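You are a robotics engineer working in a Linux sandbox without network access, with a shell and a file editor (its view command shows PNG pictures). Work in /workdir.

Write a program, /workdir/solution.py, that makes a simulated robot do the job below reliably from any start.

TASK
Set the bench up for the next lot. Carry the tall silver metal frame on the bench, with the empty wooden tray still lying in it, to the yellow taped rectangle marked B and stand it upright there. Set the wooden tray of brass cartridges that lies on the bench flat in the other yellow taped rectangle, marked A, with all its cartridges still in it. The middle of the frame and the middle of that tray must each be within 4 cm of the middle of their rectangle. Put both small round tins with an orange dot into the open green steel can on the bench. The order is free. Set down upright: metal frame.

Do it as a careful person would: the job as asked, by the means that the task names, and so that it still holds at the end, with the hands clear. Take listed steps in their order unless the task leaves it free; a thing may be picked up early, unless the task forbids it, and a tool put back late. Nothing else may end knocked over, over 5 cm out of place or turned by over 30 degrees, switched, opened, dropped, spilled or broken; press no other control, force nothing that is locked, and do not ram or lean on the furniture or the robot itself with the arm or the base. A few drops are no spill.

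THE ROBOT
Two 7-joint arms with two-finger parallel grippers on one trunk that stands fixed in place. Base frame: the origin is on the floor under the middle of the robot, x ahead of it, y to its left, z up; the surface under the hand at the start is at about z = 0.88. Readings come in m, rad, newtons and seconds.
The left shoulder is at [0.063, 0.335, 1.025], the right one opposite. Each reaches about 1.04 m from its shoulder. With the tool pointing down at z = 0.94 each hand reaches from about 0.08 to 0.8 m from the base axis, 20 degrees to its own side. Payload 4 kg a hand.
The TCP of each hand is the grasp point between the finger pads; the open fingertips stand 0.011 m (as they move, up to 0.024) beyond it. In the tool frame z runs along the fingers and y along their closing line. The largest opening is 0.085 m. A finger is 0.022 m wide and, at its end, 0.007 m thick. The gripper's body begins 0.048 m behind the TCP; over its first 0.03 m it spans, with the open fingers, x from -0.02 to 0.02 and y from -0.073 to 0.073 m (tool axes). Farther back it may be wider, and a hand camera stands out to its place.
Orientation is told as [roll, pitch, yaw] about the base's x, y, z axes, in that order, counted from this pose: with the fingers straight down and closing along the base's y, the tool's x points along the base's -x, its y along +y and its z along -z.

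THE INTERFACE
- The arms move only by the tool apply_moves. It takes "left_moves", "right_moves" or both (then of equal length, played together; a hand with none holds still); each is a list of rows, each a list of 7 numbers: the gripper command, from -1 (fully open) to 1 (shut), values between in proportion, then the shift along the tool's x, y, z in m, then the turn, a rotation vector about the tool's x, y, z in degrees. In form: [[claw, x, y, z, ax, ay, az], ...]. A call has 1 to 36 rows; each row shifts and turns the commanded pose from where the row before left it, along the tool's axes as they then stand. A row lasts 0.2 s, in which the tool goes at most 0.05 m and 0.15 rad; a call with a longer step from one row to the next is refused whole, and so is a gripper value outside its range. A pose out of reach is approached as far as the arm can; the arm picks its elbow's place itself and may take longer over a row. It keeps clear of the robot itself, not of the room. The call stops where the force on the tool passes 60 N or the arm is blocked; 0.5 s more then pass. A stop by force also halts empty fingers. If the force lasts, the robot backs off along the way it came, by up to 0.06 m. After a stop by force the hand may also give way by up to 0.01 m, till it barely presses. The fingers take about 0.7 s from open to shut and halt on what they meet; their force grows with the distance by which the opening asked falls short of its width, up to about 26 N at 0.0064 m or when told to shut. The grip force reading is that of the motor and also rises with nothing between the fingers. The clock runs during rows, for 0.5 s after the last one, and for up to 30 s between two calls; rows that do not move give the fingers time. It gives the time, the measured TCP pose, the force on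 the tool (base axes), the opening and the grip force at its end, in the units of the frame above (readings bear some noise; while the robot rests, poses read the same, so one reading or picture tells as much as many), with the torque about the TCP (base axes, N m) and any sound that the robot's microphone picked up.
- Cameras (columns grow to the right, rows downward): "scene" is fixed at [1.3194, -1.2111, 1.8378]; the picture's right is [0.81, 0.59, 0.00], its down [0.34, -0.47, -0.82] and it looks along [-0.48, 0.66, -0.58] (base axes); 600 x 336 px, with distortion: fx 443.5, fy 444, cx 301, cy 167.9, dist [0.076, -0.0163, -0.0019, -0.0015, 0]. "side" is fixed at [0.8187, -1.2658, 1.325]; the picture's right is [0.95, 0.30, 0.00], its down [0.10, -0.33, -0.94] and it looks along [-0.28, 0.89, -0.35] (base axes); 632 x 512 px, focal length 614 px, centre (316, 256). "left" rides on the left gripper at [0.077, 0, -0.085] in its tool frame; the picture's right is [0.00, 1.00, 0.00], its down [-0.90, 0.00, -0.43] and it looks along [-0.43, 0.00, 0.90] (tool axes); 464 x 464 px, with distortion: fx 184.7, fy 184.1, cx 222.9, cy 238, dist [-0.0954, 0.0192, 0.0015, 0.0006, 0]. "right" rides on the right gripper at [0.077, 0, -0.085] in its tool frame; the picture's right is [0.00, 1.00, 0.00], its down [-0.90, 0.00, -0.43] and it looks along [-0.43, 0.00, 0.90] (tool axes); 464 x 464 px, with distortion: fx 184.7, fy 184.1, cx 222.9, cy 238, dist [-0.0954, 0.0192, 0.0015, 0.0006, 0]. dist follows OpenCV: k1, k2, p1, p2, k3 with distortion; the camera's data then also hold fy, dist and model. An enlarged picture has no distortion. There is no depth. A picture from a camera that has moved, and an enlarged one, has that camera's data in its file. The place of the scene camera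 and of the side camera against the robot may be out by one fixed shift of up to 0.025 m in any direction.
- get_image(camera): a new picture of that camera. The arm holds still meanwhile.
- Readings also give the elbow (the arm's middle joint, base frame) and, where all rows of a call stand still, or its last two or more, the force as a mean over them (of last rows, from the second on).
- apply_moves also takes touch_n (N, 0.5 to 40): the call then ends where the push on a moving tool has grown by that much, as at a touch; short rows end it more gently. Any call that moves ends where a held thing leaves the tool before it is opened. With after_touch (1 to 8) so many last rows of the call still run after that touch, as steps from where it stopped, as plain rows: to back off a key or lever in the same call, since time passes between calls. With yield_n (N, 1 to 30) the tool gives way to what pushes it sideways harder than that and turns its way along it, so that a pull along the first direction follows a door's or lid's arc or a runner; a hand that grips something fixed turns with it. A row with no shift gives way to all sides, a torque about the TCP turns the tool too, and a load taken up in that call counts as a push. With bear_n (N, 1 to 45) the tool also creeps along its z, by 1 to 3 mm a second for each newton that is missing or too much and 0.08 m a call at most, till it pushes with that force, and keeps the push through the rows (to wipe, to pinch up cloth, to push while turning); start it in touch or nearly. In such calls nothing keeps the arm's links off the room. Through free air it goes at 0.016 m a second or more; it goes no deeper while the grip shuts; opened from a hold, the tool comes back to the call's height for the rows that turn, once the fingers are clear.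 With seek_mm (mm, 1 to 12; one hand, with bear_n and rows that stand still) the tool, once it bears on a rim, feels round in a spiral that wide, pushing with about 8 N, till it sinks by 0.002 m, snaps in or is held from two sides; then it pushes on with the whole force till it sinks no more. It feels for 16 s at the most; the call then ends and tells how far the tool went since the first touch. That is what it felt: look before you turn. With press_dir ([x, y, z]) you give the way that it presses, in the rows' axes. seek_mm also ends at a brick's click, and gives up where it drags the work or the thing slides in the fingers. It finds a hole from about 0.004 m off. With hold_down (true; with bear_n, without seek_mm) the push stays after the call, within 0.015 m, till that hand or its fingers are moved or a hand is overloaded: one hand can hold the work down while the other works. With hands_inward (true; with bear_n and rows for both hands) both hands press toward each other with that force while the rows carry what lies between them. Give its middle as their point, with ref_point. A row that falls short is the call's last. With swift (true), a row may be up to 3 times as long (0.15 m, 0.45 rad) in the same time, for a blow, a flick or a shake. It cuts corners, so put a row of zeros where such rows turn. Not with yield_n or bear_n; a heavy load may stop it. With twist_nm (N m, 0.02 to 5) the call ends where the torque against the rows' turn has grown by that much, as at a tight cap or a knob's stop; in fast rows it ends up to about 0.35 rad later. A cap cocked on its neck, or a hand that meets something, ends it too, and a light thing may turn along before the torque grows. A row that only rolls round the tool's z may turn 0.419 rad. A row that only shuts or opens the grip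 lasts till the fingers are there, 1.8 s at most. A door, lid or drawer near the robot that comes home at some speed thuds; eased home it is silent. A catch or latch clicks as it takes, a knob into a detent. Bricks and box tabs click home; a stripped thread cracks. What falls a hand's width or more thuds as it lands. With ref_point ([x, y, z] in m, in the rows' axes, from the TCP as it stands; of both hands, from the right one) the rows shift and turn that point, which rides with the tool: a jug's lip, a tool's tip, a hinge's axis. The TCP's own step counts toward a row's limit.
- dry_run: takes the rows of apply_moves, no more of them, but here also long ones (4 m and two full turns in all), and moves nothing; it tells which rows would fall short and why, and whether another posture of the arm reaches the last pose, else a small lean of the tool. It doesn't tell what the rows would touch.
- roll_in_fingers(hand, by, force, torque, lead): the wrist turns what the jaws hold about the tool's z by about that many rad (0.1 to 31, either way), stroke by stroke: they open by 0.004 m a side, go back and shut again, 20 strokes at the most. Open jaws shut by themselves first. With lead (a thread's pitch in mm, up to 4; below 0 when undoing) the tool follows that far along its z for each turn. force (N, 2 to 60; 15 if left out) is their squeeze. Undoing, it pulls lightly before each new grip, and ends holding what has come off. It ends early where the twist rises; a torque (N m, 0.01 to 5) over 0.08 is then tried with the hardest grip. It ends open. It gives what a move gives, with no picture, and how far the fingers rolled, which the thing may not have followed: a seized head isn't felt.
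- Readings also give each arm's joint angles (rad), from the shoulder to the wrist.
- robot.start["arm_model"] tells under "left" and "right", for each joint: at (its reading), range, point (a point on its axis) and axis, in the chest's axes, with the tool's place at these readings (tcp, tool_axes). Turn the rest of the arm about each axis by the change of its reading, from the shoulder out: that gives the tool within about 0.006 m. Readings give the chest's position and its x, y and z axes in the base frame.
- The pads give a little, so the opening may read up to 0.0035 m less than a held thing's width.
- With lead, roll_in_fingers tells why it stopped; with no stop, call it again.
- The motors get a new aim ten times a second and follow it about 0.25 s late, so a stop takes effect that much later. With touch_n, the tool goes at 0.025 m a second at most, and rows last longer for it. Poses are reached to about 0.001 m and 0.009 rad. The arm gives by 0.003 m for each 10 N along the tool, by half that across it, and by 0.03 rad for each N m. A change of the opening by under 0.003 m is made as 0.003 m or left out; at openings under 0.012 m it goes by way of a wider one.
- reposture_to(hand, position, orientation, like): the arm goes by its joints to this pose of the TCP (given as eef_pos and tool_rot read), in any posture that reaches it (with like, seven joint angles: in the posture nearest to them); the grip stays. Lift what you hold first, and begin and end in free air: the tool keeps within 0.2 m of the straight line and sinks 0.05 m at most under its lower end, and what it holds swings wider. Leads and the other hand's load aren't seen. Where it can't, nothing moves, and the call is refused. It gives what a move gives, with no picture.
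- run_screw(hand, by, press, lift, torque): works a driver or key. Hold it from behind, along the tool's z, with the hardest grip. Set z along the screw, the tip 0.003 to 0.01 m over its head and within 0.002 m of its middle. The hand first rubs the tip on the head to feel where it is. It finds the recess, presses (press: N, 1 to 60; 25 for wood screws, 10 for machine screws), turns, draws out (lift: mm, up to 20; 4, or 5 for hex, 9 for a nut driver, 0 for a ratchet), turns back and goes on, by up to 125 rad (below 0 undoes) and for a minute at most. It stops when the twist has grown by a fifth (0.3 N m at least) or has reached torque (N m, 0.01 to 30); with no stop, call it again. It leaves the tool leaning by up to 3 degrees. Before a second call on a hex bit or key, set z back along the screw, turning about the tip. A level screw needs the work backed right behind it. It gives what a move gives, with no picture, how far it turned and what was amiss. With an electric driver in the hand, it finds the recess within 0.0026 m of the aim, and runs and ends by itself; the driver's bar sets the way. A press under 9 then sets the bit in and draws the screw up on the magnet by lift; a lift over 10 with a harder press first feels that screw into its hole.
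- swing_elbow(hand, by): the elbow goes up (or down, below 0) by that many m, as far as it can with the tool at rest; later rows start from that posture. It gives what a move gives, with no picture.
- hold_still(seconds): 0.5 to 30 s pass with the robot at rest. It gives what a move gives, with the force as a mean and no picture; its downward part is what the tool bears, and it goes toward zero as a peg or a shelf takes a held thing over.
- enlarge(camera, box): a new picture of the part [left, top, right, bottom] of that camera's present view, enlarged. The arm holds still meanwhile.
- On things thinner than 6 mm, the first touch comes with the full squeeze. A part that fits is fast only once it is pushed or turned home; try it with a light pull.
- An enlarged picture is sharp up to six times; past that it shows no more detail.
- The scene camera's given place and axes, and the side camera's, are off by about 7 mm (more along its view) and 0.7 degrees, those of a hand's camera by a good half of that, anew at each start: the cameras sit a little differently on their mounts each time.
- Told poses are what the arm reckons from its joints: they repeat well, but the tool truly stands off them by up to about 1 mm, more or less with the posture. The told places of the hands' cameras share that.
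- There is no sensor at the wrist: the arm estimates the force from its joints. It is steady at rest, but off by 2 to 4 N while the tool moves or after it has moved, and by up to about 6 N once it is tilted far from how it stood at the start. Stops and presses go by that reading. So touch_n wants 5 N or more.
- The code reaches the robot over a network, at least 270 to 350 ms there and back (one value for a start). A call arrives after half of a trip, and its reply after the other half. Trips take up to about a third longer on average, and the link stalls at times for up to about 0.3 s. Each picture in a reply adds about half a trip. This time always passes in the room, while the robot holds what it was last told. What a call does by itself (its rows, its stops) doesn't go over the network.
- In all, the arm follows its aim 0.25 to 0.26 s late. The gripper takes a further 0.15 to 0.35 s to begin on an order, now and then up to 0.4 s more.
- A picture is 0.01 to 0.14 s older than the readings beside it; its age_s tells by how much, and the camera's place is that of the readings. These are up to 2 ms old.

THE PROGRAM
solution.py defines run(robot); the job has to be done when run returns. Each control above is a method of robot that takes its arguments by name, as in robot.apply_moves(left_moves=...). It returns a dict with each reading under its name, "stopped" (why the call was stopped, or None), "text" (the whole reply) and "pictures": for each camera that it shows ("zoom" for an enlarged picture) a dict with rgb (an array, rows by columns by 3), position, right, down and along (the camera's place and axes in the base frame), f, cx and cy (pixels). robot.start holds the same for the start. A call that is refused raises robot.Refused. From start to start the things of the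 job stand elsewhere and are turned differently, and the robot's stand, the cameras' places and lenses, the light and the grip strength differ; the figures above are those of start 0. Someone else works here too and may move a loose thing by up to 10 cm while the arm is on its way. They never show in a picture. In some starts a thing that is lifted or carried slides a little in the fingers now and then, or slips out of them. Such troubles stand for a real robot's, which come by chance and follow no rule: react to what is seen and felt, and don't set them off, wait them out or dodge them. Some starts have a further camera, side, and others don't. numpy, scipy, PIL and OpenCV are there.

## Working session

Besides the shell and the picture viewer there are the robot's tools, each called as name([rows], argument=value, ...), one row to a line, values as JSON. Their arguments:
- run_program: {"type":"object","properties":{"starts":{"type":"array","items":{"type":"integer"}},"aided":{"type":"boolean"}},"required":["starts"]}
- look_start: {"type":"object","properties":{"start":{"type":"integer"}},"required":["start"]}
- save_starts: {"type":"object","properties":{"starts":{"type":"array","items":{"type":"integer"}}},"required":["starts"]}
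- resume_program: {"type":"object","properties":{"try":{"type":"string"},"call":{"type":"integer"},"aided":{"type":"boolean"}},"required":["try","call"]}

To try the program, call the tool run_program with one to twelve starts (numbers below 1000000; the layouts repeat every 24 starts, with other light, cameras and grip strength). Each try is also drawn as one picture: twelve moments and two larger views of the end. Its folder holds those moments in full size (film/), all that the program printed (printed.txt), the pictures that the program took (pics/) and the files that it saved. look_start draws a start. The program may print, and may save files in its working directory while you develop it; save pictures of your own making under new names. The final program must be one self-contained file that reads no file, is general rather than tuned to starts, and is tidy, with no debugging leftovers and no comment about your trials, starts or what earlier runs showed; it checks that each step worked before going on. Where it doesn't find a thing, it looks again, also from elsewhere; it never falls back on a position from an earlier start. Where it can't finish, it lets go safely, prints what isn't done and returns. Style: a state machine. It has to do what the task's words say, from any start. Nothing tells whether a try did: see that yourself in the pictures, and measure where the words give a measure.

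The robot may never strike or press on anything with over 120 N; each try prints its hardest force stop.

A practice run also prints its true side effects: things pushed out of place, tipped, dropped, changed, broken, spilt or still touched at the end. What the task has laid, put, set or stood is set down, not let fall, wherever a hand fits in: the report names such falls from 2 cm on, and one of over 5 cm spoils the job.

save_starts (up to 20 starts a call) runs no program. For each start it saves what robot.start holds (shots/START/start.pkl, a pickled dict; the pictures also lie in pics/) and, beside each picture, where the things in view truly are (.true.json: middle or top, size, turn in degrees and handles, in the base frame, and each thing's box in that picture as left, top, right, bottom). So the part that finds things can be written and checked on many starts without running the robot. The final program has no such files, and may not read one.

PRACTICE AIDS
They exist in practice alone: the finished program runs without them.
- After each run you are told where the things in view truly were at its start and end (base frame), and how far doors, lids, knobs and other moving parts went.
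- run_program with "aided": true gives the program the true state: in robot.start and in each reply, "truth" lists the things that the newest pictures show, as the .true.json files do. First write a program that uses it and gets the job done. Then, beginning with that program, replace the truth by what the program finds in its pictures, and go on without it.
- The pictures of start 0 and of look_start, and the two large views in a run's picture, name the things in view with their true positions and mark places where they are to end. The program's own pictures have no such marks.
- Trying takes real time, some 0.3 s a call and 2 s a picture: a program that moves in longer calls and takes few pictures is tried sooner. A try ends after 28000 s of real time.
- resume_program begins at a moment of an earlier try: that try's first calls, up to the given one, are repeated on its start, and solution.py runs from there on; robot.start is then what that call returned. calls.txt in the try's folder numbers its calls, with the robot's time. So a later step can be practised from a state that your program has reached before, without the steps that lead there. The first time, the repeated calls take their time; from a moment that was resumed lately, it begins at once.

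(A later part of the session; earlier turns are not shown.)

run_program(starts=[14,15,16,17,18,20,21,22,23], aided=true)

```text
start 14: the program ran to its end; ended at 20 s after 7 calls; force stops 0; side effects: none; picture: runs/008_start14/film.png
truly, at the start (base frame, m): metal frame middle [0.448, -0.08, 1.045], turned 164.0 degrees; taped spot B top [0.8, 0.12, 0.88], turned -90.0 degrees; part-filled wooden tray middle [0.666, -0.47, 0.893], turned 59.0 degrees; taped spot A top [0.8, -0.15, 0.88], turned -90.0 degrees; orange-dot desiccant tin middle [0.434, 0.213, 0.887], turned 178.0 degrees; orange-dot desiccant tin middle [0.433, 0.493, 0.887], turned -113.0 degrees; empty wooden tray middle [0.448, -0.08, 0.897], turned 164.0 degrees
truly, at the end (base frame, m): metal frame middle [0.448, -0.08, 1.045], turned 164.0 degrees; taped spot B top [0.8, 0.12, 0.88], turned -90.0 degrees; part-filled wooden tray middle [0.666, -0.47, 0.893], turned 59.0 degrees; taped spot A top [0.8, -0.15, 0.88], turned -90.0 degrees; orange-dot desiccant tin middle [0.434, 0.213, 0.887], turned 178.0 degrees; lot 2208 steel can top [0.8, 0.36, 0.883], turned 90.0 degrees; orange-dot desiccant tin middle [0.433, 0.493, 0.887], turned -113.0 degrees
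want [-0.052 -0.264 -0.256  0.908  0.07   1.839 -0.176]
, 0.3]
right_moment: [0.07, 0.01, -0.29]
right_gripper_width: 0.0853
right_finger_force: 0.0
right_joint angles: [0.679, 0.262, 0.005, 0.878, -0.002, 2.002, 2.468]
right_elbow: [0.148, -0.2658, 1.4309]
chest position: [0.0, 0.0, 1.0249]
chest axes: [[1.0, 0.0, 0.0], [0.0, 1.0, 0.0], [0.0, 0.0, 1.0]]
repo t 9.1 left [0.3217, 0.27, 1.4356] [0.002, 0.66, -3.14] F [2.0, 2.6, -0.3] M [-0.52, 0.08, -0.33] w 0.0853 0.0 q [-0.073, -0.262, -0.262, 0.902, 0.058, 1.843, -0.171] el [-0.0512, 0.3279, 1.4309] STOP None
want [-0.052 -0.264 -0.256  0.908  0.069  1.839 -0.176]

repo t 17.7 right [0.3222, -0.2705, 1.4351] [-0.002, 0.66, -3.141] F [2.1, -0.5, 0.0] M [0.3, 0.09, 0.16] w 0.0853 0.0 q [-0.049, -0.262, -0.251, 0.908, 0.068, 1.84, -0.175] el [-0.051, -0.3301, 1.431] STOP None
{'name': 'orange-dot desiccant tin', 'centre': [0.434, 0.213, 0.887], 'size': [0.052, 0.052, 0.014], 'yaw': 178.0, 'foot_top_z': [0.88, 0.894]}
{'name': 'lot 2208 steel can', 'top': [0.8, 0.36, 0.883], 'size': [0.15, 0.29], 'yaw': 90.0}
{'name': 'orange-dot desiccant tin', 'centre': [0.433, 0.493, 0.887], 'size': [0.052, 0.052, 0.014], 'yaw': -113.0, 'foot_top_z': [0.88, 0.894]}

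start 15: the program ran to its end; ended at 20 s after 7 calls; force stops 0; side effects: none; picture: runs/008_start15/film.png
truly, at the start (base frame, m): metal frame middle [0.402, -0.192, 1.045], turned -37.0 degrees; taped spot B top [0.75, 0.02, 0.88], turned -90.0 degrees; part-filled wooden tray middle [0.465, -0.504, 0.893], turned -121.0 degrees; taped spot A top [0.75, -0.25, 0.88], turned -90.0 degrees; orange-dot desiccant tin middle [0.337, 0.012, 0.887], turned -34.0 degrees; orange-dot desiccant tin middle [0.478, 0.136, 0.887], turned -87.0 degrees; empty wooden tray middle [0.402, -0.192, 0.897], turned -37.0 degrees; brass cartridge middle [0.391, -0.459, 0.893], turned -29.0 degrees; brass cartridge middle [0.373, -0.448, 0.893], turned -29.0 degrees
truly, at the end (base frame, m): metal frame middle [0.402, -0.192, 1.045], turned -37.0 degrees; taped spot B top [0.75, 0.02, 0.88], turned -90.0 degrees; part-filled wooden tray middle [0.465, -0.504, 0.893], turned -121.0 degrees; taped spot A top [0.75, -0.25, 0.88], turned -90.0 degrees; orange-dot desiccant tin middle [0.337, 0.012, 0.887], turned -34.0 degrees; lot 2208 steel can top [0.75, 0.26, 0.883], turned 90.0 degrees; orange-dot desiccant tin middle [0.478, 0.136, 0.887], turned -87.0 degrees
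want [-0.053 -0.264 -0.257  0.906  0.07   1.84  -0.177]
]
right_moment: [0.03, 0.15, 0.03]
right_gripper_width: 0.0851
right_finger_force: 0.0
right_joint angles: [1.428, -0.089, 0.878, 1.243, 0.073, 1.955, 2.616]
right_elbow: [0.0629, -0.3631, 1.444]
chest position: [0.0001, 0.0001, 1.0246]
chest axes: [[1.0, 0.0, 0.0], [0.0, 1.0, 0.0], [0.0, 0.0, 1.0]]
repo t 8.5 left [0.3218, 0.2701, 1.4353] [-0.004, 0.667, 3.135] F [0.2, 0.3, -1.2] M [0.03, -0.18, -0.06] w 0.0851 0.1 q [-0.052, -0.267, -0.253, 0.913, 0.068, 1.834, -0.169] el [-0.0531, 0.3299, 1.43] STOP None
want [-0.052 -0.264 -0.256  0.906  0.07   1.84  -0.177]

repo t 17.5 right [0.3222, -0.2699, 1.4358] [0.002, 0.66, -3.14] F [3.4, 0.4, -0.4] M [-0.38, 0.45, 0.08] w 0.0851 0.1 q [-0.052, -0.258, -0.258, 0.902, 0.073, 1.843, -0.176] el [-0.0501, -0.3302, 1.431] STOP None
{'name': 'orange-dot desiccant tin', 'centre': [0.337, 0.012, 0.887], 'size': [0.052, 0.052, 0.014], 'yaw': -34.0, 'foot_top_z': [0.88, 0.894]}
{'name': 'lot 2208 steel can', 'top': [0.75, 0.26, 0.883], 'size': [0.15, 0.29], 'yaw': 90.0}
{'name': 'orange-dot desiccant tin', 'centre': [0.478, 0.136, 0.887], 'size': [0.052, 0.052, 0.014], 'yaw': -87.0, 'foot_top_z': [0.88, 0.894]}

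start 16: the program ran to its end; ended at 21 s after 7 calls; force stops 0; side effects: none; picture: runs/008_start16/film.png
truly, at the start (base frame, m): metal frame middle [0.455, -0.157, 1.045], turned 84.0 degrees; taped spot B top [0.8, 0.07, 0.88], turned -90.0 degrees; part-filled wooden tray middle [0.467, -0.571, 0.893], turned 158.0 degrees; taped spot A top [0.8, -0.2, 0.88], turned -90.0 degrees; orange-dot desiccant tin middle [0.48, 0.164, 0.887], turned -131.0 degrees; lot 2208 steel can top [0.737, 0.279, 0.883], turned -83.0 degrees; orange-dot desiccant tin middle [0.547, 0.484, 0.887], turned -110.0 degrees; can lid middle [0.548, 0.255, 1.209], turned to 103.0 degrees (shut 0.0, open 103.0); can latch middle [0.556, 0.256, 1.372], turned to -0.0 degrees (shut 0.0, open 70.0); empty wooden tray middle [0.455, -0.157, 0.897], turned 84.0 degrees
truly, at the end (base frame, m): metal frame middle [0.455, -0.157, 1.045], turned 84.0 degrees; taped spot B top [0.8, 0.07, 0.88], turned -90.0 degrees; part-filled wooden tray middle [0.467, -0.571, 0.893], turned 158.0 degrees; taped spot A top [0.8, -0.2, 0.88], turned -90.0 degrees; orange-dot desiccant tin middle [0.48, 0.164, 0.887], turned -131.0 degrees; lot 2208 steel can top [0.737, 0.279, 0.883], turned -83.0 degrees; orange-dot desiccant tin middle [0.547, 0.484, 0.887], turned -110.0 degrees; can latch middle [0.556, 0.256, 1.372], turned to -0.0 degrees (shut 0.0, open 70.0); can lid middle [0.548, 0.255, 1.209], turned to 103.0 degrees (shut 0.0, open 103.0)
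truly, parts that move: can lid turns from 0 (shut) to 103 (open) degrees: 103 at the start, 103 to 103 on the way, 103 at the end; can latch turns from 0 (shut) to 70 (open) degrees: -0 at the start, -0 to -0 on the way, -0 at the end
want [-0.054 -0.263 -0.258  0.906  0.07   1.84  -0.177]
right_moment: [-0.19, -0.02, -0.09]
right_gripper_width: 0.0851
right_finger_force: 0.1
right_joint angles: [0.517, 0.133, -0.075, 1.04, 0.01, 1.969, 2.555]
right_elbow: [0.111, -0.3079, 1.4421]
chest position: [-0.0002, 0.0002, 1.0246]
chest axes: [[1.0, 0.0, 0.0], [0.0, 1.0, 0.0], [0.0, 0.0, 1.0]]
repo t 8.8 left [0.3221, 0.2698, 1.4357] [0.0, 0.661, 3.14] F [-1.8, -0.8, -0.9] M [0.1, -0.22, -0.03] w 0.0851 0.1 q [-0.038, -0.26, -0.251, 0.904, 0.075, 1.841, -0.18] el [-0.0499, 0.3309, 1.4309] STOP None
want [-0.051 -0.263 -0.255  0.906  0.07   1.839 -0.176]

repo t 17.8 right [0.3217, -0.2699, 1.4353] [0.004, 0.663, -3.138] F [1.1, -0.3, -1.2] M [0.04, -0.05, -0.05] w 0.0851 0.0 q [-0.033, -0.262, -0.251, 0.908, 0.082, 1.84, -0.182] el [-0.0511, -0.3321, 1.431] STOP None
{'name': 'orange-dot desiccant tin', 'centre': [0.48, 0.164, 0.887], 'size': [0.052, 0.052, 0.014], 'yaw': -131.0, 'foot_top_z': [0.88, 0.894]}
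{'name': 'lot 2208 steel can', 'top': [0.737, 0.279, 0.883], 'size': [0.15, 0.29], 'yaw': -83.0}
{'name': 'orange-dot desiccant tin', 'centre': [0.547, 0.484, 0.887], 'size': [0.052, 0.052, 0.014], 'yaw': -110.0, 'foot_top_z': [0.88, 0.894]}
{'name': 'can latch', 'centre': [0.556, 0.256, 1.372], 'pivot': [0.516, 0.251, 1.358], 'now': -0.0}
{'name': 'can lid', 'centre': [0.548, 0.255, 1.209], 'pivot': [0.587, 0.26, 1.061], 'now': 103.0}

start 17: the program ran to its end; ended at 20 s after 7 calls; force stops 0; side effects: none; picture: runs/008_start17/film.png
truly, at the start (base frame, m): metal frame middle [0.441, -0.105, 1.045], turned 1.0 degrees; taped spot B top [0.75, 0.07, 0.88], turned -90.0 degrees; part-filled wooden tray middle [0.419, -0.582, 0.893], turned -91.0 degrees; taped spot A top [0.75, -0.2, 0.88], turned -90.0 degrees; orange-dot desiccant tin middle [0.475, 0.09, 0.887], turned 129.0 degrees; lot 2208 steel can top [0.808, 0.264, 0.883], turned 88.0 degrees; orange-dot desiccant tin middle [0.472, 0.408, 0.887], turned -1.0 degrees; empty wooden tray middle [0.441, -0.105, 0.897], turned 1.0 degrees
truly, at the end (base frame, m): metal frame middle [0.441, -0.105, 1.045], turned 1.0 degrees; taped spot B top [0.75, 0.07, 0.88], turned -90.0 degrees; part-filled wooden tray middle [0.419, -0.582, 0.893], turned -91.0 degrees; taped spot A top [0.75, -0.2, 0.88], turned -90.0 degrees; orange-dot desiccant tin middle [0.475, 0.09, 0.887], turned 129.0 degrees; lot 2208 steel can top [0.808, 0.264, 0.883], turned 88.0 degrees; orange-dot desiccant tin middle [0.472, 0.408, 0.887], turned -1.0 degrees
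want [-0.052 -0.264 -0.256  0.907  0.07   1.839 -0.176]
7]
right_moment: [-0.11, 0.09, 0.07]
right_gripper_width: 0.085
right_finger_force: 0.0
right_joint angles: [0.534, 0.157, -0.08, 1.012, 0.014, 1.972, 2.534]
right_elbow: [0.1189, -0.301, 1.4402]
chest position: [0.0001, 0.0001, 1.0247]
chest axes: [[1.0, 0.0, 0.0], [0.0, 1.0, 0.0], [0.0, 0.0, 1.0]]
repo t 8.6 left [0.3215, 0.2702, 1.4357] [-0.003, 0.661, 3.14] F [1.4, 1.5, -0.8] M [-0.18, -0.09, 0.01] w 0.085 0.0 q [-0.042, -0.262, -0.257, 0.904, 0.079, 1.843, -0.182] el [-0.051, 0.3309, 1.4311] STOP None
want [-0.051 -0.264 -0.255  0.907  0.07   1.839 -0.176]

repo t 17.4 right [0.3211, -0.27, 1.4358] [0.0, 0.665, -3.14] F [0.4, -0.9, 2.2] M [0.3, 0.27, -0.12] w 0.085 0.2 q [-0.072, -0.267, -0.26, 0.908, 0.056, 1.838, -0.166] el [-0.0533, -0.3271, 1.4299] STOP None
{'name': 'orange-dot desiccant tin', 'centre': [0.475, 0.09, 0.887], 'size': [0.052, 0.052, 0.014], 'yaw': 129.0, 'foot_top_z': [0.88, 0.894]}
{'name': 'lot 2208 steel can', 'top': [0.808, 0.264, 0.883], 'size': [0.15, 0.29], 'yaw': 88.0}
{'name': 'orange-dot desiccant tin', 'centre': [0.472, 0.408, 0.887], 'size': [0.052, 0.052, 0.014], 'yaw': -1.0, 'foot_top_z': [0.88, 0.894]}

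start 18: the program ran to its end; ended at 20 s after 7 calls; force stops 0; side effects: none; picture: runs/008_start18/film.png
truly, at the start (base frame, m): metal frame middle [0.627, 0.074, 1.045], turned -175.0 degrees; taped spot B top [0.85, 0.07, 0.88], turned -90.0 degrees; part-filled wooden tray middle [0.716, -0.564, 0.893], turned -5.0 degrees; taped spot A top [0.85, -0.2, 0.88], turned -90.0 degrees; orange-dot desiccant tin middle [0.466, 0.059, 0.887], turned 166.0 degrees; lot 2208 steel can top [0.85, 0.31, 0.883], turned 90.0 degrees; orange-dot desiccant tin middle [0.603, 0.456, 0.887], turned 94.0 degrees
truly, at the end (base frame, m): metal frame middle [0.627, 0.074, 1.045], turned -175.0 degrees; taped spot B top [0.85, 0.07, 0.88], turned -90.0 degrees; part-filled wooden tray middle [0.716, -0.564, 0.893], turned -5.0 degrees; taped spot A top [0.85, -0.2, 0.88], turned -90.0 degrees; orange-dot desiccant tin middle [0.466, 0.059, 0.887], turned 166.0 degrees; lot 2208 steel can top [0.85, 0.31, 0.883], turned 90.0 degrees; orange-dot desiccant tin middle [0.603, 0.456, 0.887], turned 94.0 degrees
want [-0.051 -0.264 -0.255  0.908  0.07   1.839 -0.176]
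ight_moment: [-0.01, -0.12, 0.18]
right_gripper_width: 0.0851
right_finger_force: 0.2
right_joint angles: [0.536, 0.154, -0.077, 1.021, 0.017, 1.969, 2.534]
right_elbow: [0.1181, -0.3019, 1.441]
chest position: [0.0001, -0.0001, 1.0249]
chest axes: [[1.0, 0.0, 0.0], [0.0, 1.0, 0.0], [0.0, 0.0, 1.0]]
repo t 9.1 left [0.3213, 0.2698, 1.4358] [0.004, 0.661, -3.138] F [-1.5, -1.1, -1.9] M [0.28, -0.6, 0.19] w 0.0851 0.1 q [-0.066, -0.265, -0.258, 0.906, 0.061, 1.84, -0.173] el [-0.052, 0.328, 1.4299] STOP None
want [-0.052 -0.264 -0.256  0.908  0.07   1.839 -0.176]

repo t 17.8 right [0.3219, -0.2702, 1.4357] [0.003, 0.661, -3.142] F [-0.1, -0.6, -0.3] M [-0.09, 0.09, 0.13] w 0.0851 0.1 q [-0.077, -0.264, -0.267, 0.904, 0.063, 1.841, -0.169] el [-0.051, -0.3269, 1.4309] STOP None
{'name': 'orange-dot desiccant tin', 'centre': [0.466, 0.059, 0.887], 'size': [0.052, 0.052, 0.014], 'yaw': 166.0, 'foot_top_z': [0.88, 0.894]}
{'name': 'lot 2208 steel can', 'top': [0.85, 0.31, 0.883], 'size': [0.15, 0.29], 'yaw': 90.0}
{'name': 'orange-dot desiccant tin', 'centre': [0.603, 0.456, 0.887], 'size': [0.052, 0.052, 0.014], 'yaw': 94.0, 'foot_top_z': [0.88, 0.894]}

start 20: the program ran to its end; ended at 20 s after 7 calls; force stops 0; side effects: none; picture: runs/008_start20/film.png
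truly, at the start (base frame, m): metal frame middle [0.641, 0.088, 1.045], turned 9.0 degrees; taped spot B top [0.85, 0.07, 0.88], turned -90.0 degrees; part-filled wooden tray middle [0.706, -0.588, 0.893], turned -166.0 degrees; taped spot A top [0.85, -0.2, 0.88], turned -90.0 degrees; orange-dot desiccant tin middle [0.445, 0.003, 0.887], turned -118.0 degrees; orange-dot desiccant tin middle [0.512, 0.37, 0.887], turned -127.0 degrees
truly, at the end (base frame, m): metal frame middle [0.641, 0.088, 1.045], turned 9.0 degrees; taped spot B top [0.85, 0.07, 0.88], turned -90.0 degrees; part-filled wooden tray middle [0.706, -0.588, 0.893], turned -166.0 degrees; taped spot A top [0.85, -0.2, 0.88], turned -90.0 degrees; orange-dot desiccant tin middle [0.445, 0.003, 0.887], turned -118.0 degrees; orange-dot desiccant tin middle [0.512, 0.37, 0.887], turned -127.0 degrees
want [-0.051 -0.264 -0.255  0.906  0.07   1.84  -0.177]
1.2]
right_moment: [0.19, 0.03, 0.06]
right_gripper_width: 0.0851
right_finger_force: 0.1
right_joint angles: [0.536, 0.185, -0.11, 0.979, 0.023, 1.979, 2.506]
right_elbow: [0.129, -0.2961, 1.4389]
chest position: [0.0, -0.0001, 1.0246]
chest axes: [[1.0, 0.0, 0.0], [0.0, 1.0, 0.0], [0.0, 0.0, 1.0]]
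repo t 9.0 left [0.322, 0.2706, 1.4355] [0.003, 0.66, -3.14] F [1.5, -0.4, -1.7] M [-0.06, 0.17, 0.09] w 0.0851 0.0 q [-0.073, -0.262, -0.258, 0.901, 0.056, 1.845, -0.168] el [-0.05, 0.3272, 1.431] STOP None
want [-0.052 -0.263 -0.257  0.906  0.07   1.84  -0.177]

repo t 17.7 right [0.3216, -0.2696, 1.4355] [-0.003, 0.663, 3.136] F [2.3, -0.1, 0.2] M [0.01, 0.37, 0.42] w 0.0851 0.0 q [-0.047, -0.264, -0.255, 0.908, 0.072, 1.84, -0.182] el [-0.0511, -0.3301, 1.4311] STOP None
{'name': 'orange-dot desiccant tin', 'centre': [0.445, 0.003, 0.887], 'size': [0.052, 0.052, 0.014], 'yaw': -118.0, 'foot_top_z': [0.88, 0.894]}
{'name': 'orange-dot desiccant tin', 'centre': [0.512, 0.37, 0.887], 'size': [0.052, 0.052, 0.014], 'yaw': -127.0, 'foot_top_z': [0.88, 0.894]}

start 21: the program ran to its end; ended at 21 s after 7 calls; force stops 0; side effects: none; picture: runs/008_start21/film.png
truly, at the start (base frame, m): metal frame middle [0.44, -0.225, 1.045], turned 116.0 degrees; taped spot B top [0.8, 0.07, 0.88], turned -90.0 degrees; part-filled wooden tray middle [0.762, -0.412, 0.893], turned -92.0 degrees; taped spot A top [0.8, -0.2, 0.88], turned -90.0 degrees; orange-dot desiccant tin middle [0.518, 0.105, 0.887], turned 155.0 degrees; orange-dot desiccant tin middle [0.574, 0.188, 0.887], turned 3.0 degrees; empty wooden tray middle [0.44, -0.225, 0.897], turned 116.0 degrees
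truly, at the end (base frame, m): metal frame middle [0.44, -0.225, 1.045], turned 116.0 degrees; taped spot B top [0.8, 0.07, 0.88], turned -90.0 degrees; part-filled wooden tray middle [0.762, -0.412, 0.893], turned -92.0 degrees; taped spot A top [0.8, -0.2, 0.88], turned -90.0 degrees; orange-dot desiccant tin middle [0.518, 0.105, 0.887], turned 155.0 degrees; lot 2208 steel can top [0.782, 0.278, 0.883], turned 84.0 degrees; orange-dot desiccant tin middle [0.574, 0.188, 0.887], turned 3.0 degrees
want [-0.052 -0.264 -0.256  0.907  0.07   1.839 -0.177]
, 0.2]
right_moment: [0.04, 0.05, 0.11]
right_gripper_width: 0.0851
right_finger_force: 0.1
right_joint angles: [0.503, 0.112, -0.066, 1.066, 0.007, 1.965, 2.576]
right_elbow: [0.1031, -0.312, 1.4429]
chest position: [0.0, -0.0, 1.0248]
chest axes: [[1.0, 0.0, 0.0], [0.0, 1.0, 0.0], [0.0, 0.0, 1.0]]
repo t 8.8 left [0.3218, 0.2699, 1.4352] [-0.004, 0.664, 3.134] F [2.0, 1.5, 0.6] M [-0.33, 0.49, -0.19] w 0.0851 0.1 q [-0.066, -0.267, -0.258, 0.911, 0.061, 1.836, -0.166] el [-0.052, 0.328, 1.4302] STOP None
want [-0.051 -0.264 -0.255  0.908  0.07   1.839 -0.176]

repo t 17.9 right [0.3217, -0.27, 1.4354] [-0.001, 0.665, 3.138] F [-1.3, -2.5, 1.4] M [0.08, -0.06, 0.21] w 0.0851 0.1 q [-0.056, -0.267, -0.257, 0.913, 0.068, 1.834, -0.178] el [-0.0531, -0.329, 1.4299] STOP None
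{'name': 'orange-dot desiccant tin', 'centre': [0.518, 0.105, 0.887], 'size': [0.052, 0.052, 0.014], 'yaw': 155.0, 'foot_top_z': [0.88, 0.894]}
{'name': 'lot 2208 steel can', 'top': [0.782, 0.278, 0.883], 'size': [0.15, 0.29], 'yaw': 84.0}
{'name': 'orange-dot desiccant tin', 'centre': [0.574, 0.188, 0.887], 'size': [0.052, 0.052, 0.014], 'yaw': 3.0, 'foot_top_z': [0.88, 0.894]}

start 22: the program ran to its end; ended at 20 s after 7 calls; force stops 0; side effects: none; picture: runs/008_start22/film.png
truly, at the start (base frame, m): metal frame middle [0.458, 0.061, 1.045], turned 68.0 degrees; taped spot B top [0.8, 0.07, 0.88], turned -90.0 degrees; part-filled wooden tray middle [0.537, -0.315, 0.893], turned -29.0 degrees; taped spot A top [0.8, -0.2, 0.88], turned -90.0 degrees; orange-dot desiccant tin middle [0.562, 0.238, 0.887], turned 90.0 degrees; orange-dot desiccant tin middle [0.501, 0.546, 0.887], turned 148.0 degrees; empty wooden tray middle [0.458, 0.061, 0.897], turned 68.0 degrees; brass cartridge middle [0.578, -0.239, 0.893], turned 64.0 degrees; brass cartridge middle [0.558, -0.277, 0.893], turned 64.0 degrees
truly, at the end (base frame, m): metal frame middle [0.458, 0.061, 1.045], turned 68.0 degrees; taped spot B top [0.8, 0.07, 0.88], turned -90.0 degrees; part-filled wooden tray middle [0.537, -0.315, 0.893], turned -29.0 degrees; taped spot A top [0.8, -0.2, 0.88], turned -90.0 degrees; orange-dot desiccant tin middle [0.562, 0.238, 0.887], turned 90.0 degrees; lot 2208 steel can top [0.8, 0.31, 0.883], turned 90.0 degrees; orange-dot desiccant tin middle [0.501, 0.546, 0.887], turned 148.0 degrees
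want [-0.052 -0.264 -0.255  0.908  0.07   1.839 -0.176]
8, 0.5]
right_moment: [0.13, 0.07, 0.27]
right_gripper_width: 0.0852
right_finger_force: 0.0
right_joint angles: [0.695, 0.29, -0.002, 0.84, 0.0, 2.012, 2.445]
right_elbow: [0.1559, -0.2569, 1.428]
chest position: [0.0, -0.0001, 1.0248]
chest axes: [[1.0, 0.0, 0.0], [0.0, 1.0, 0.0], [0.0, 0.0, 1.0]]
repo t 8.9 left [0.3223, 0.2696, 1.4358] [0.002, 0.66, 3.142] F [-1.7, -0.4, -0.6] M [0.08, -0.35, -0.16] w 0.0852 0.1 q [-0.08, -0.262, -0.264, 0.901, 0.052, 1.843, -0.166] el [-0.0511, 0.327, 1.4309] STOP None
want [-0.052 -0.264 -0.257  0.907  0.07   1.839 -0.177]

repo t 17.5 right [0.3217, -0.2699, 1.4357] [0.004, 0.665, -3.134] F [-3.3, -0.4, 0.7] M [0.29, -0.07, 0.06] w 0.0852 0.1 q [-0.04, -0.265, -0.253, 0.911, 0.075, 1.836, -0.176] el [-0.0519, -0.331, 1.4299] STOP None
{'name': 'orange-dot desiccant tin', 'centre': [0.562, 0.238, 0.887], 'size': [0.052, 0.052, 0.014], 'yaw': 90.0, 'foot_top_z': [0.88, 0.894]}
{'name': 'lot 2208 steel can', 'top': [0.8, 0.31, 0.883], 'size': [0.15, 0.29], 'yaw': 90.0}
{'name': 'orange-dot desiccant tin', 'centre': [0.501, 0.546, 0.887], 'size': [0.052, 0.052, 0.014], 'yaw': 148.0, 'foot_top_z': [0.88, 0.894]}

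start 23: the program ran to its end; ended at 20 s after 7 calls; force stops 0; side effects: none; picture: runs/008_start23/film.png
truly, at the start (base frame, m): metal frame middle [0.519, -0.111, 1.045], turned 174.0 degrees; taped spot B top [0.75, 0.07, 0.88], turned -90.0 degrees; part-filled wooden tray middle [0.569, -0.568, 0.893], turned 91.0 degrees; taped spot A top [0.75, -0.2, 0.88], turned -90.0 degrees; orange-dot desiccant tin middle [0.482, 0.166, 0.887], turned 61.0 degrees; lot 2208 steel can top [0.849, 0.278, 0.883], turned 89.0 degrees; orange-dot desiccant tin middle [0.367, 0.378, 0.887], turned -21.0 degrees; empty wooden tray middle [0.519, -0.111, 0.897], turned 174.0 degrees
truly, at the end (base frame, m): metal frame middle [0.519, -0.111, 1.045], turned 174.0 degrees; taped spot B top [0.75, 0.07, 0.88], turned -90.0 degrees; part-filled wooden tray middle [0.569, -0.568, 0.893], turned 91.0 degrees; taped spot A top [0.75, -0.2, 0.88], turned -90.0 degrees; orange-dot desiccant tin middle [0.482, 0.166, 0.887], turned 61.0 degrees; lot 2208 steel can top [0.849, 0.278, 0.883], turned 89.0 degrees; orange-dot desiccant tin middle [0.367, 0.378, 0.887], turned -21.0 degrees
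want [-0.052 -0.264 -0.256  0.907  0.07   1.84  -0.177]
]
right_moment: [-0.05, 0.23, 0.02]
right_gripper_width: 0.0851
right_finger_force: 0.1
right_joint angles: [0.489, 0.096, -0.066, 1.084, 0.007, 1.962, 2.588]
right_elbow: [0.0979, -0.3161, 1.4439]
chest position: [0.0002, -0.0, 1.0247]
chest axes: [[1.0, 0.0, 0.0], [0.0, 1.0, 0.0], [0.0, 0.0, 1.0]]
repo t 8.7 left [0.3217, 0.2697, 1.4353] [-0.002, 0.663, -3.142] F [-1.5, -2.0, -2.0] M [0.28, -0.25, 0.32] w 0.0851 0.1 q [-0.058, -0.265, -0.262, 0.909, 0.072, 1.838, -0.178] el [-0.052, 0.3289, 1.43] STOP None
want [-0.052 -0.264 -0.256  0.907  0.07   1.84  -0.177]

repo t 17.7 right [0.3214, -0.2702, 1.4358] [0.002, 0.661, -3.135] F [2.2, 0.8, -0.3] M [-0.08, 0.3, -0.1] w 0.0851 0.0 q [-0.042, -0.264, -0.25, 0.906, 0.072, 1.841, -0.173] el [-0.0509, -0.3311, 1.431] STOP None
{'name': 'orange-dot desiccant tin', 'centre': [0.482, 0.166, 0.887], 'size': [0.052, 0.052, 0.014], 'yaw': 61.0, 'foot_top_z': [0.88, 0.894]}
{'name': 'lot 2208 steel can', 'top': [0.849, 0.278, 0.883], 'size': [0.15, 0.29], 'yaw': 89.0}
{'name': 'orange-dot desiccant tin', 'centre': [0.367, 0.378, 0.887], 'size': [0.052, 0.052, 0.014], 'yaw': -21.0, 'foot_top_z': [0.88, 0.894]}
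```

```bash
cd /workdir; ls; ls dev v runs | head -100; cat dev/xlib.py dev/kin.py dev/col.py dev/vis.py dev/mont.py
```

```text
dev
pics
runs
shots
solution.py
start0
v
dev:
col.py
e1.py
e2.py
e3.py
e4.py
kin.py
mont.py
vis.py
xlib.py

runs:
003_start1
004_start1
005_start1
006_start0
006_start19
006_start7
007_start1
007_start10
007_start11
007_start12
007_start13
007_start2
007_start3
007_start4
007_start5
007_start6
007_start8
007_start9
008_start14
008_start15
008_start16
008_start17
008_start18
008_start20
008_start21
008_start22
008_start23

v:
a.png
b.png
m_left.png
m_right.png
m_scene.png
m_scene2.png
m_side.png
m_side2.png
m_side3.png
import numpy as np, pickle, cv2
from scipy.spatial.transform import Rotation as Rot
R0=np.diag([-1.,1,-1])
def rpy2R(r): return Rot.from_euler('xyz',r).as_matrix()@R0
def R2rpy(R): return Rot.from_matrix(R@R0).as_euler('xyz')
def Rd(r,p,y): return rpy2R(np.radians([r,p,y]))
class X:
    def __init__(s,robot):
        s.r=robot; s.s=robot.start; s.g={'left':-1,'right':-1}; s.n=0; s.log=[]
    def pose(s,h): return np.array(s.s[h+'_eef_pos']),rpy2R(s.s[h+'_tool_rot'])
    def rep(s,h,tag=''):
        d=s.s
        print(tag,'t',d['t'],h,d[h+'_eef_pos'],d[h+'_tool_rot'],'F',d[h+'_contact_force'],'M',d[h+'_moment'],'w',d[h+'_gripper_width'],d[h+'_finger_force'],'q',d[h+'_joint angles'],'el',d[h+'_elbow'],'STOP',d['stopped'])
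    def rows(s,h,p,R,step,turn,p0=None,Ra=None):
        if p0 is None: p0,Ra=s.pose(h)
        if R is None: R=Ra
        rv=Rot.from_matrix(Ra.T@R).as_rotvec()
        n=max(1,int(np.ceil(max(np.linalg.norm(p-p0)/step,np.linalg.norm(rv)/turn))))
        rows=[];Rc=Ra
        for i in range(n):
            rows.append([s.g[h],*(Rc.T@(p-p0)/n),*np.degrees(rv/n)])
            Rc=Rc@Rot.from_rotvec(rv/n).as_matrix()
        return [[float(v) for v in r] for r in rows]
    def go(s,h,p,R=None,step=0.04,turn=0.12,tag='go',**kw):
        rows=s.rows(h,np.array(p,float),R,step,turn)
        for i in range(0,len(rows),36):
            s.s=s.r.apply_moves(**{h+'_moves':rows[i:i+36]},**kw)
            if s.s['stopped']: break
        s.rep(h,tag); return s.s
    def by(s,h,d,**kw): return s.go(h,s.pose(h)[0]+np.array(d),**kw)
    def grip(s,h,g,n=1):
        s.g[h]=g; s.s=s.r.apply_moves(**{h+'_moves':[[g,0,0,0,0,0,0]]*n}); s.rep(h,'grip')
    def width(s,h,w): s.grip(h,float(np.clip(1-2*w/0.085,-1,1)))
    def still(s,h,t=0.6): s.s=s.r.hold_still(seconds=t); s.rep(h,'still')
    def pic(s,c):
        o=s.r.get_image(camera=c); return o['pictures'][c]
    def zoom(s,c,box):
        o=s.r.enlarge(camera=c,box=[int(b) for b in box]); return o['pictures']['zoom']
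    def zoom_at(s,c,P,rad):
        cam=s.r.start['pictures'][c]; d=np.array(P)-cam['position']; z=d@cam['along']
        u=cam['cx']+cam['f']*(d@cam['right'])/z; v=cam['cy']+cam['f']*(d@cam['down'])/z; r=cam['f']*rad/z
        H,W=cam['rgb'].shape[:2]
        return s.zoom(c,[max(0,u-r),max(0,v-r),min(W,u+r),min(H,v+r)])
def tool(z,x):
    z=np.array(z,float); z/=np.linalg.norm(z); x=np.array(x,float); x=x-z*(x@z); x/=np.linalg.norm(x)
    return np.stack([x,np.cross(z,x),z],1)
def u(a,el=0):
    a,el=np.radians([a,el]); return np.array([np.cos(a)*np.cos(el),np.sin(a)*np.cos(el),np.sin(el)])
def repo(x,arms,h,p,R,like=None,tag='repo'):
    q0=np.array(x.s[h+'_joint angles']) if like is None else np.array(like)
    qs=arms[h].ik(np.array(p,float),R)
    q=qs[np.argmin(((qs-q0)**2).sum(1))]
    print('want',np.round(q,3))
    try:
        x.s=x.r.reposture_to(hand=h,position=[float(v) for v in p],orientation=[float(v) for v in R2rpy(R)],like=[float(v) for v in q])
        print(x.s['text'][-300:] if x.n==0 else ''); x.n+=1
    except x.r.Refused as e: print('REFUSED',e)
    x.rep(h,tag)
import numpy as np
from scipy.spatial.transform import Rotation as Rot
class Arm:
    def __init__(s,start,hand):
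        m=start['arm_model'][hand]; A=np.array(start['chest axes']).T; o=np.array(start['chest position'])
        s.at=np.array(m['at']); s.lo,s.hi=np.array(m['range']).T
        s.pt=np.array(m['point'])@A.T+o; s.ax=np.array(m['axis'])@A.T; s.ax/=np.linalg.norm(s.ax,axis=1)[:,None]
        s.tcp=np.array(m['tcp'])@A.T+o; s.R=Rot.from_matrix(A@np.array(m['tool_axes']).T).as_matrix()
        s.K=np.array([np.cross(np.eye(3),a) for a in s.ax]); s.K2=s.K@s.K
    def fk(s,q):
        q=np.atleast_2d(q); d=q-s.at; n=len(q)
        L=np.eye(3)+np.sin(d)[:,:,None,None]*s.K+(1-np.cos(d))[:,:,None,None]*s.K2
        R=np.empty((n,7,3,3)); P=np.empty((n,8,3)); R[:,0]=L[:,0]; P[:,0]=s.pt[0]
        pts=np.vstack([s.pt,s.tcp])
        for j in range(7):
            if j: R[:,j]=R[:,j-1]@L[:,j]
            P[:,j+1]=P[:,j]+R[:,j]@(pts[j+1]-pts[j])
        ax=np.einsum('njab,jb->nja',R,s.ax)
        return P,ax,R[:,6]@s.R
    def step(s,q,p,R,damp=1e-4,cap=0.4):
        P,ax,Rt=s.fk(q)
        e=np.concatenate([p-P[:,7],0.3*Rot.from_matrix(R@Rt.transpose(0,2,1)).as_rotvec()],1)
        J=np.concatenate([np.cross(ax,P[:,7:]-P[:,:7]),0.3*ax],2).transpose(0,2,1)
        dq=(J.transpose(0,2,1)@np.linalg.solve(J@J.transpose(0,2,1)+damp*np.eye(6),e[:,:,None]))[:,:,0]
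        dq*=np.minimum(1,cap/(np.abs(dq).max(1,keepdims=True)+1e-9))
        return q+dq,np.linalg.norm(e,axis=1)
    def ik(s,p,R,n=150,m=0.05,seed=0):
        q=np.random.default_rng(seed).uniform(s.lo,s.hi,(n,7)); q[:,1]=np.abs(q[:,1])*0.6; q[:,[0,2]]*=0.6
        for i in range(30):
            q,e=s.step(q,p,R,1e-3 if i<20 else 1e-5,0.6)
            q[:,::2]=(q[:,::2]+np.pi)%(2*np.pi)-np.pi; q[:,1::2]=np.clip(q[:,1::2],s.lo[1::2]+m,s.hi[1::2]-m)
        ok=(e<5e-4)&(q>s.lo+m-1e-6).all(1)&(q<s.hi-m+1e-6).all(1)
        return q[ok]
    def track(s,q,p0,R0,p1,R1,n=30):
        q=np.atleast_2d(q); rv=Rot.from_matrix(R1@R0.T).as_rotvec(); out=[]
        for t in np.arange(1,n+1)/n:
            for k in range(2): q,e=s.step(q,p0+t*(p1-p0),Rot.from_rotvec(rv*t).as_matrix()@R0,1e-6)
            out.append(q)
        return np.array(out)
import numpy as np
def hand_spheres(w):
    tip=0.0235-0.0125*(w/0.085)**2.2
    S=[]
    for s in (-1,1):
        h=w/2
        for x in (-0.005,0.005):
            S+=[(x,s*(h+0.005),tip-0.006,0.007),(x,s*(h+0.006),tip-0.02,0.008)]
        S+=[(0,s*(h+0.012),tip-0.042,0.015)]
        a=np.array([h+0.02,tip-0.052]); b=np.array([0.057,-0.066-0.34*w])
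        for t in (0,0.5,1):
            c=a+t*(b-a)
            for x in (-0.007,0.007): S.append((x,s*c[0],c[1],0.013))
        S+=[(0.06,s*0.03,-0.15,0.019),(0,s*0.022,-0.078,0.024)]
    S+=[(0.06,0,-0.15,0.02),(0.085,0,-0.103,0.021),(0.055,0,-0.118,0.012),(-0.04,0,-0.096,0.02),(-0.04,0,-0.112,0.02)]
    S+=[(0,0,z,0.039) for z in np.arange(-0.11,-0.27,-0.025)]
    return np.array(S)
def arm_spheres(P,ax):
    out=[];r=[]
    for t in np.linspace(0,1,8): out.append(P[:,1]+t*(P[:,3]-P[:,1])); r.append(0.052)
    for t in np.linspace(0.14,0.86,7): out.append(P[:,3]+t*(P[:,5]-P[:,3])); r.append(0.05-0.012*min(1,t/0.6))
    for s in (-1,1):
        out+= [P[:,3]+s*0.028*ax[:,3],P[:,5]+s*0.02*ax[:,5]]; r+=[0.056,0.042]
    return np.stack(out,1),np.array(r)
def spheres(arm,q,w):
    P,ax,R=arm.fk(q); H=hand_spheres(w); A,r=arm_spheres(P,ax)
    return np.concatenate([A,P[:,7:]+np.einsum('nab,kb->nka',R,H[:,:3])],1),np.concatenate([r,H[:,3]])
import numpy as np, cv2, json
def load(path):
    c=json.load(open(path[:-4]+'.json'))
    for k in ('position','right','down','along','dist'):
        if k in c: c[k]=np.array(c[k],float)
    c['rgb']=cv2.imread(path)[:,:,::-1].copy(); return c
def proj(c,P):
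    d=np.asarray(P,float)-c['position']; z=d@c['along']; x=d@c['right']/z; y=d@c['down']/z
    if c.get('dist') is not None:
        k1,k2,p1,p2,k3=c['dist']; r=x*x+y*y; s=1+k1*r+k2*r*r+k3*r**3
        x,y=x*s+2*p1*x*y+p2*(r+2*x*x), y*s+p1*(r+2*y*y)+2*p2*x*y
    return np.stack([c['cx']+c['f']*x,c['cy']+c.get('fy',c['f'])*y],-1)
def ray(c,uv):
    uv=np.asarray(uv,float).reshape(-1,1,2)
    K=np.array([[c['f'],0,c['cx']],[0,c.get('fy',c['f']),c['cy']],[0,0,1]])
    n=cv2.undistortPointsIter(uv,K,c.get('dist',np.zeros(5)),None,None,(3,50,1e-9)).reshape(-1,2)
    return n[:,:1]*c['right']+n[:,1:]*c['down']+c['along']
def onplane(c,uv,p0,n=(0,0,1)):
    d=ray(c,uv); n=np.array(n,float); t=((np.array(p0)-c['position'])@n)/(d@n); return c['position']+t[:,None]*d
def Rz(a):
    a=np.radians(a); return np.array([[np.cos(a),-np.sin(a),0],[np.sin(a),np.cos(a),0],[0,0,1]])
import sys, cv2, numpy as np, os
def mont(files,cols,out,size=None):
    ims=[cv2.imread(f) if isinstance(f,str) else f for f in files]
    if size: ims=[cv2.resize(i,None,fx=size/max(i.shape[:2]),fy=size/max(i.shape[:2]),interpolation=cv2.INTER_AREA if size<max(i.shape[:2]) else cv2.INTER_CUBIC) for i in ims]
    h=max(i.shape[0] for i in ims); w=max(i.shape[1] for i in ims)
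    rows=(len(ims)+cols-1)//cols
    M=np.zeros((rows*h,cols*w,3),np.uint8)
    for k,(f,im) in enumerate(zip(files,ims)):
        im=im.copy()
        if isinstance(f,str): cv2.putText(im,os.path.basename(f)[:-4],(5,16),0,0.5,(0,255,255),1)
        M[k//cols*h:k//cols*h+im.shape[0],k%cols*w:k%cols*w+im.shape[1]]=im
    cv2.imwrite(out,M)
if __name__=='__main__':
    mont(sys.argv[4:],int(sys.argv[2]),sys.argv[1],int(sys.argv[3]) or None)
```

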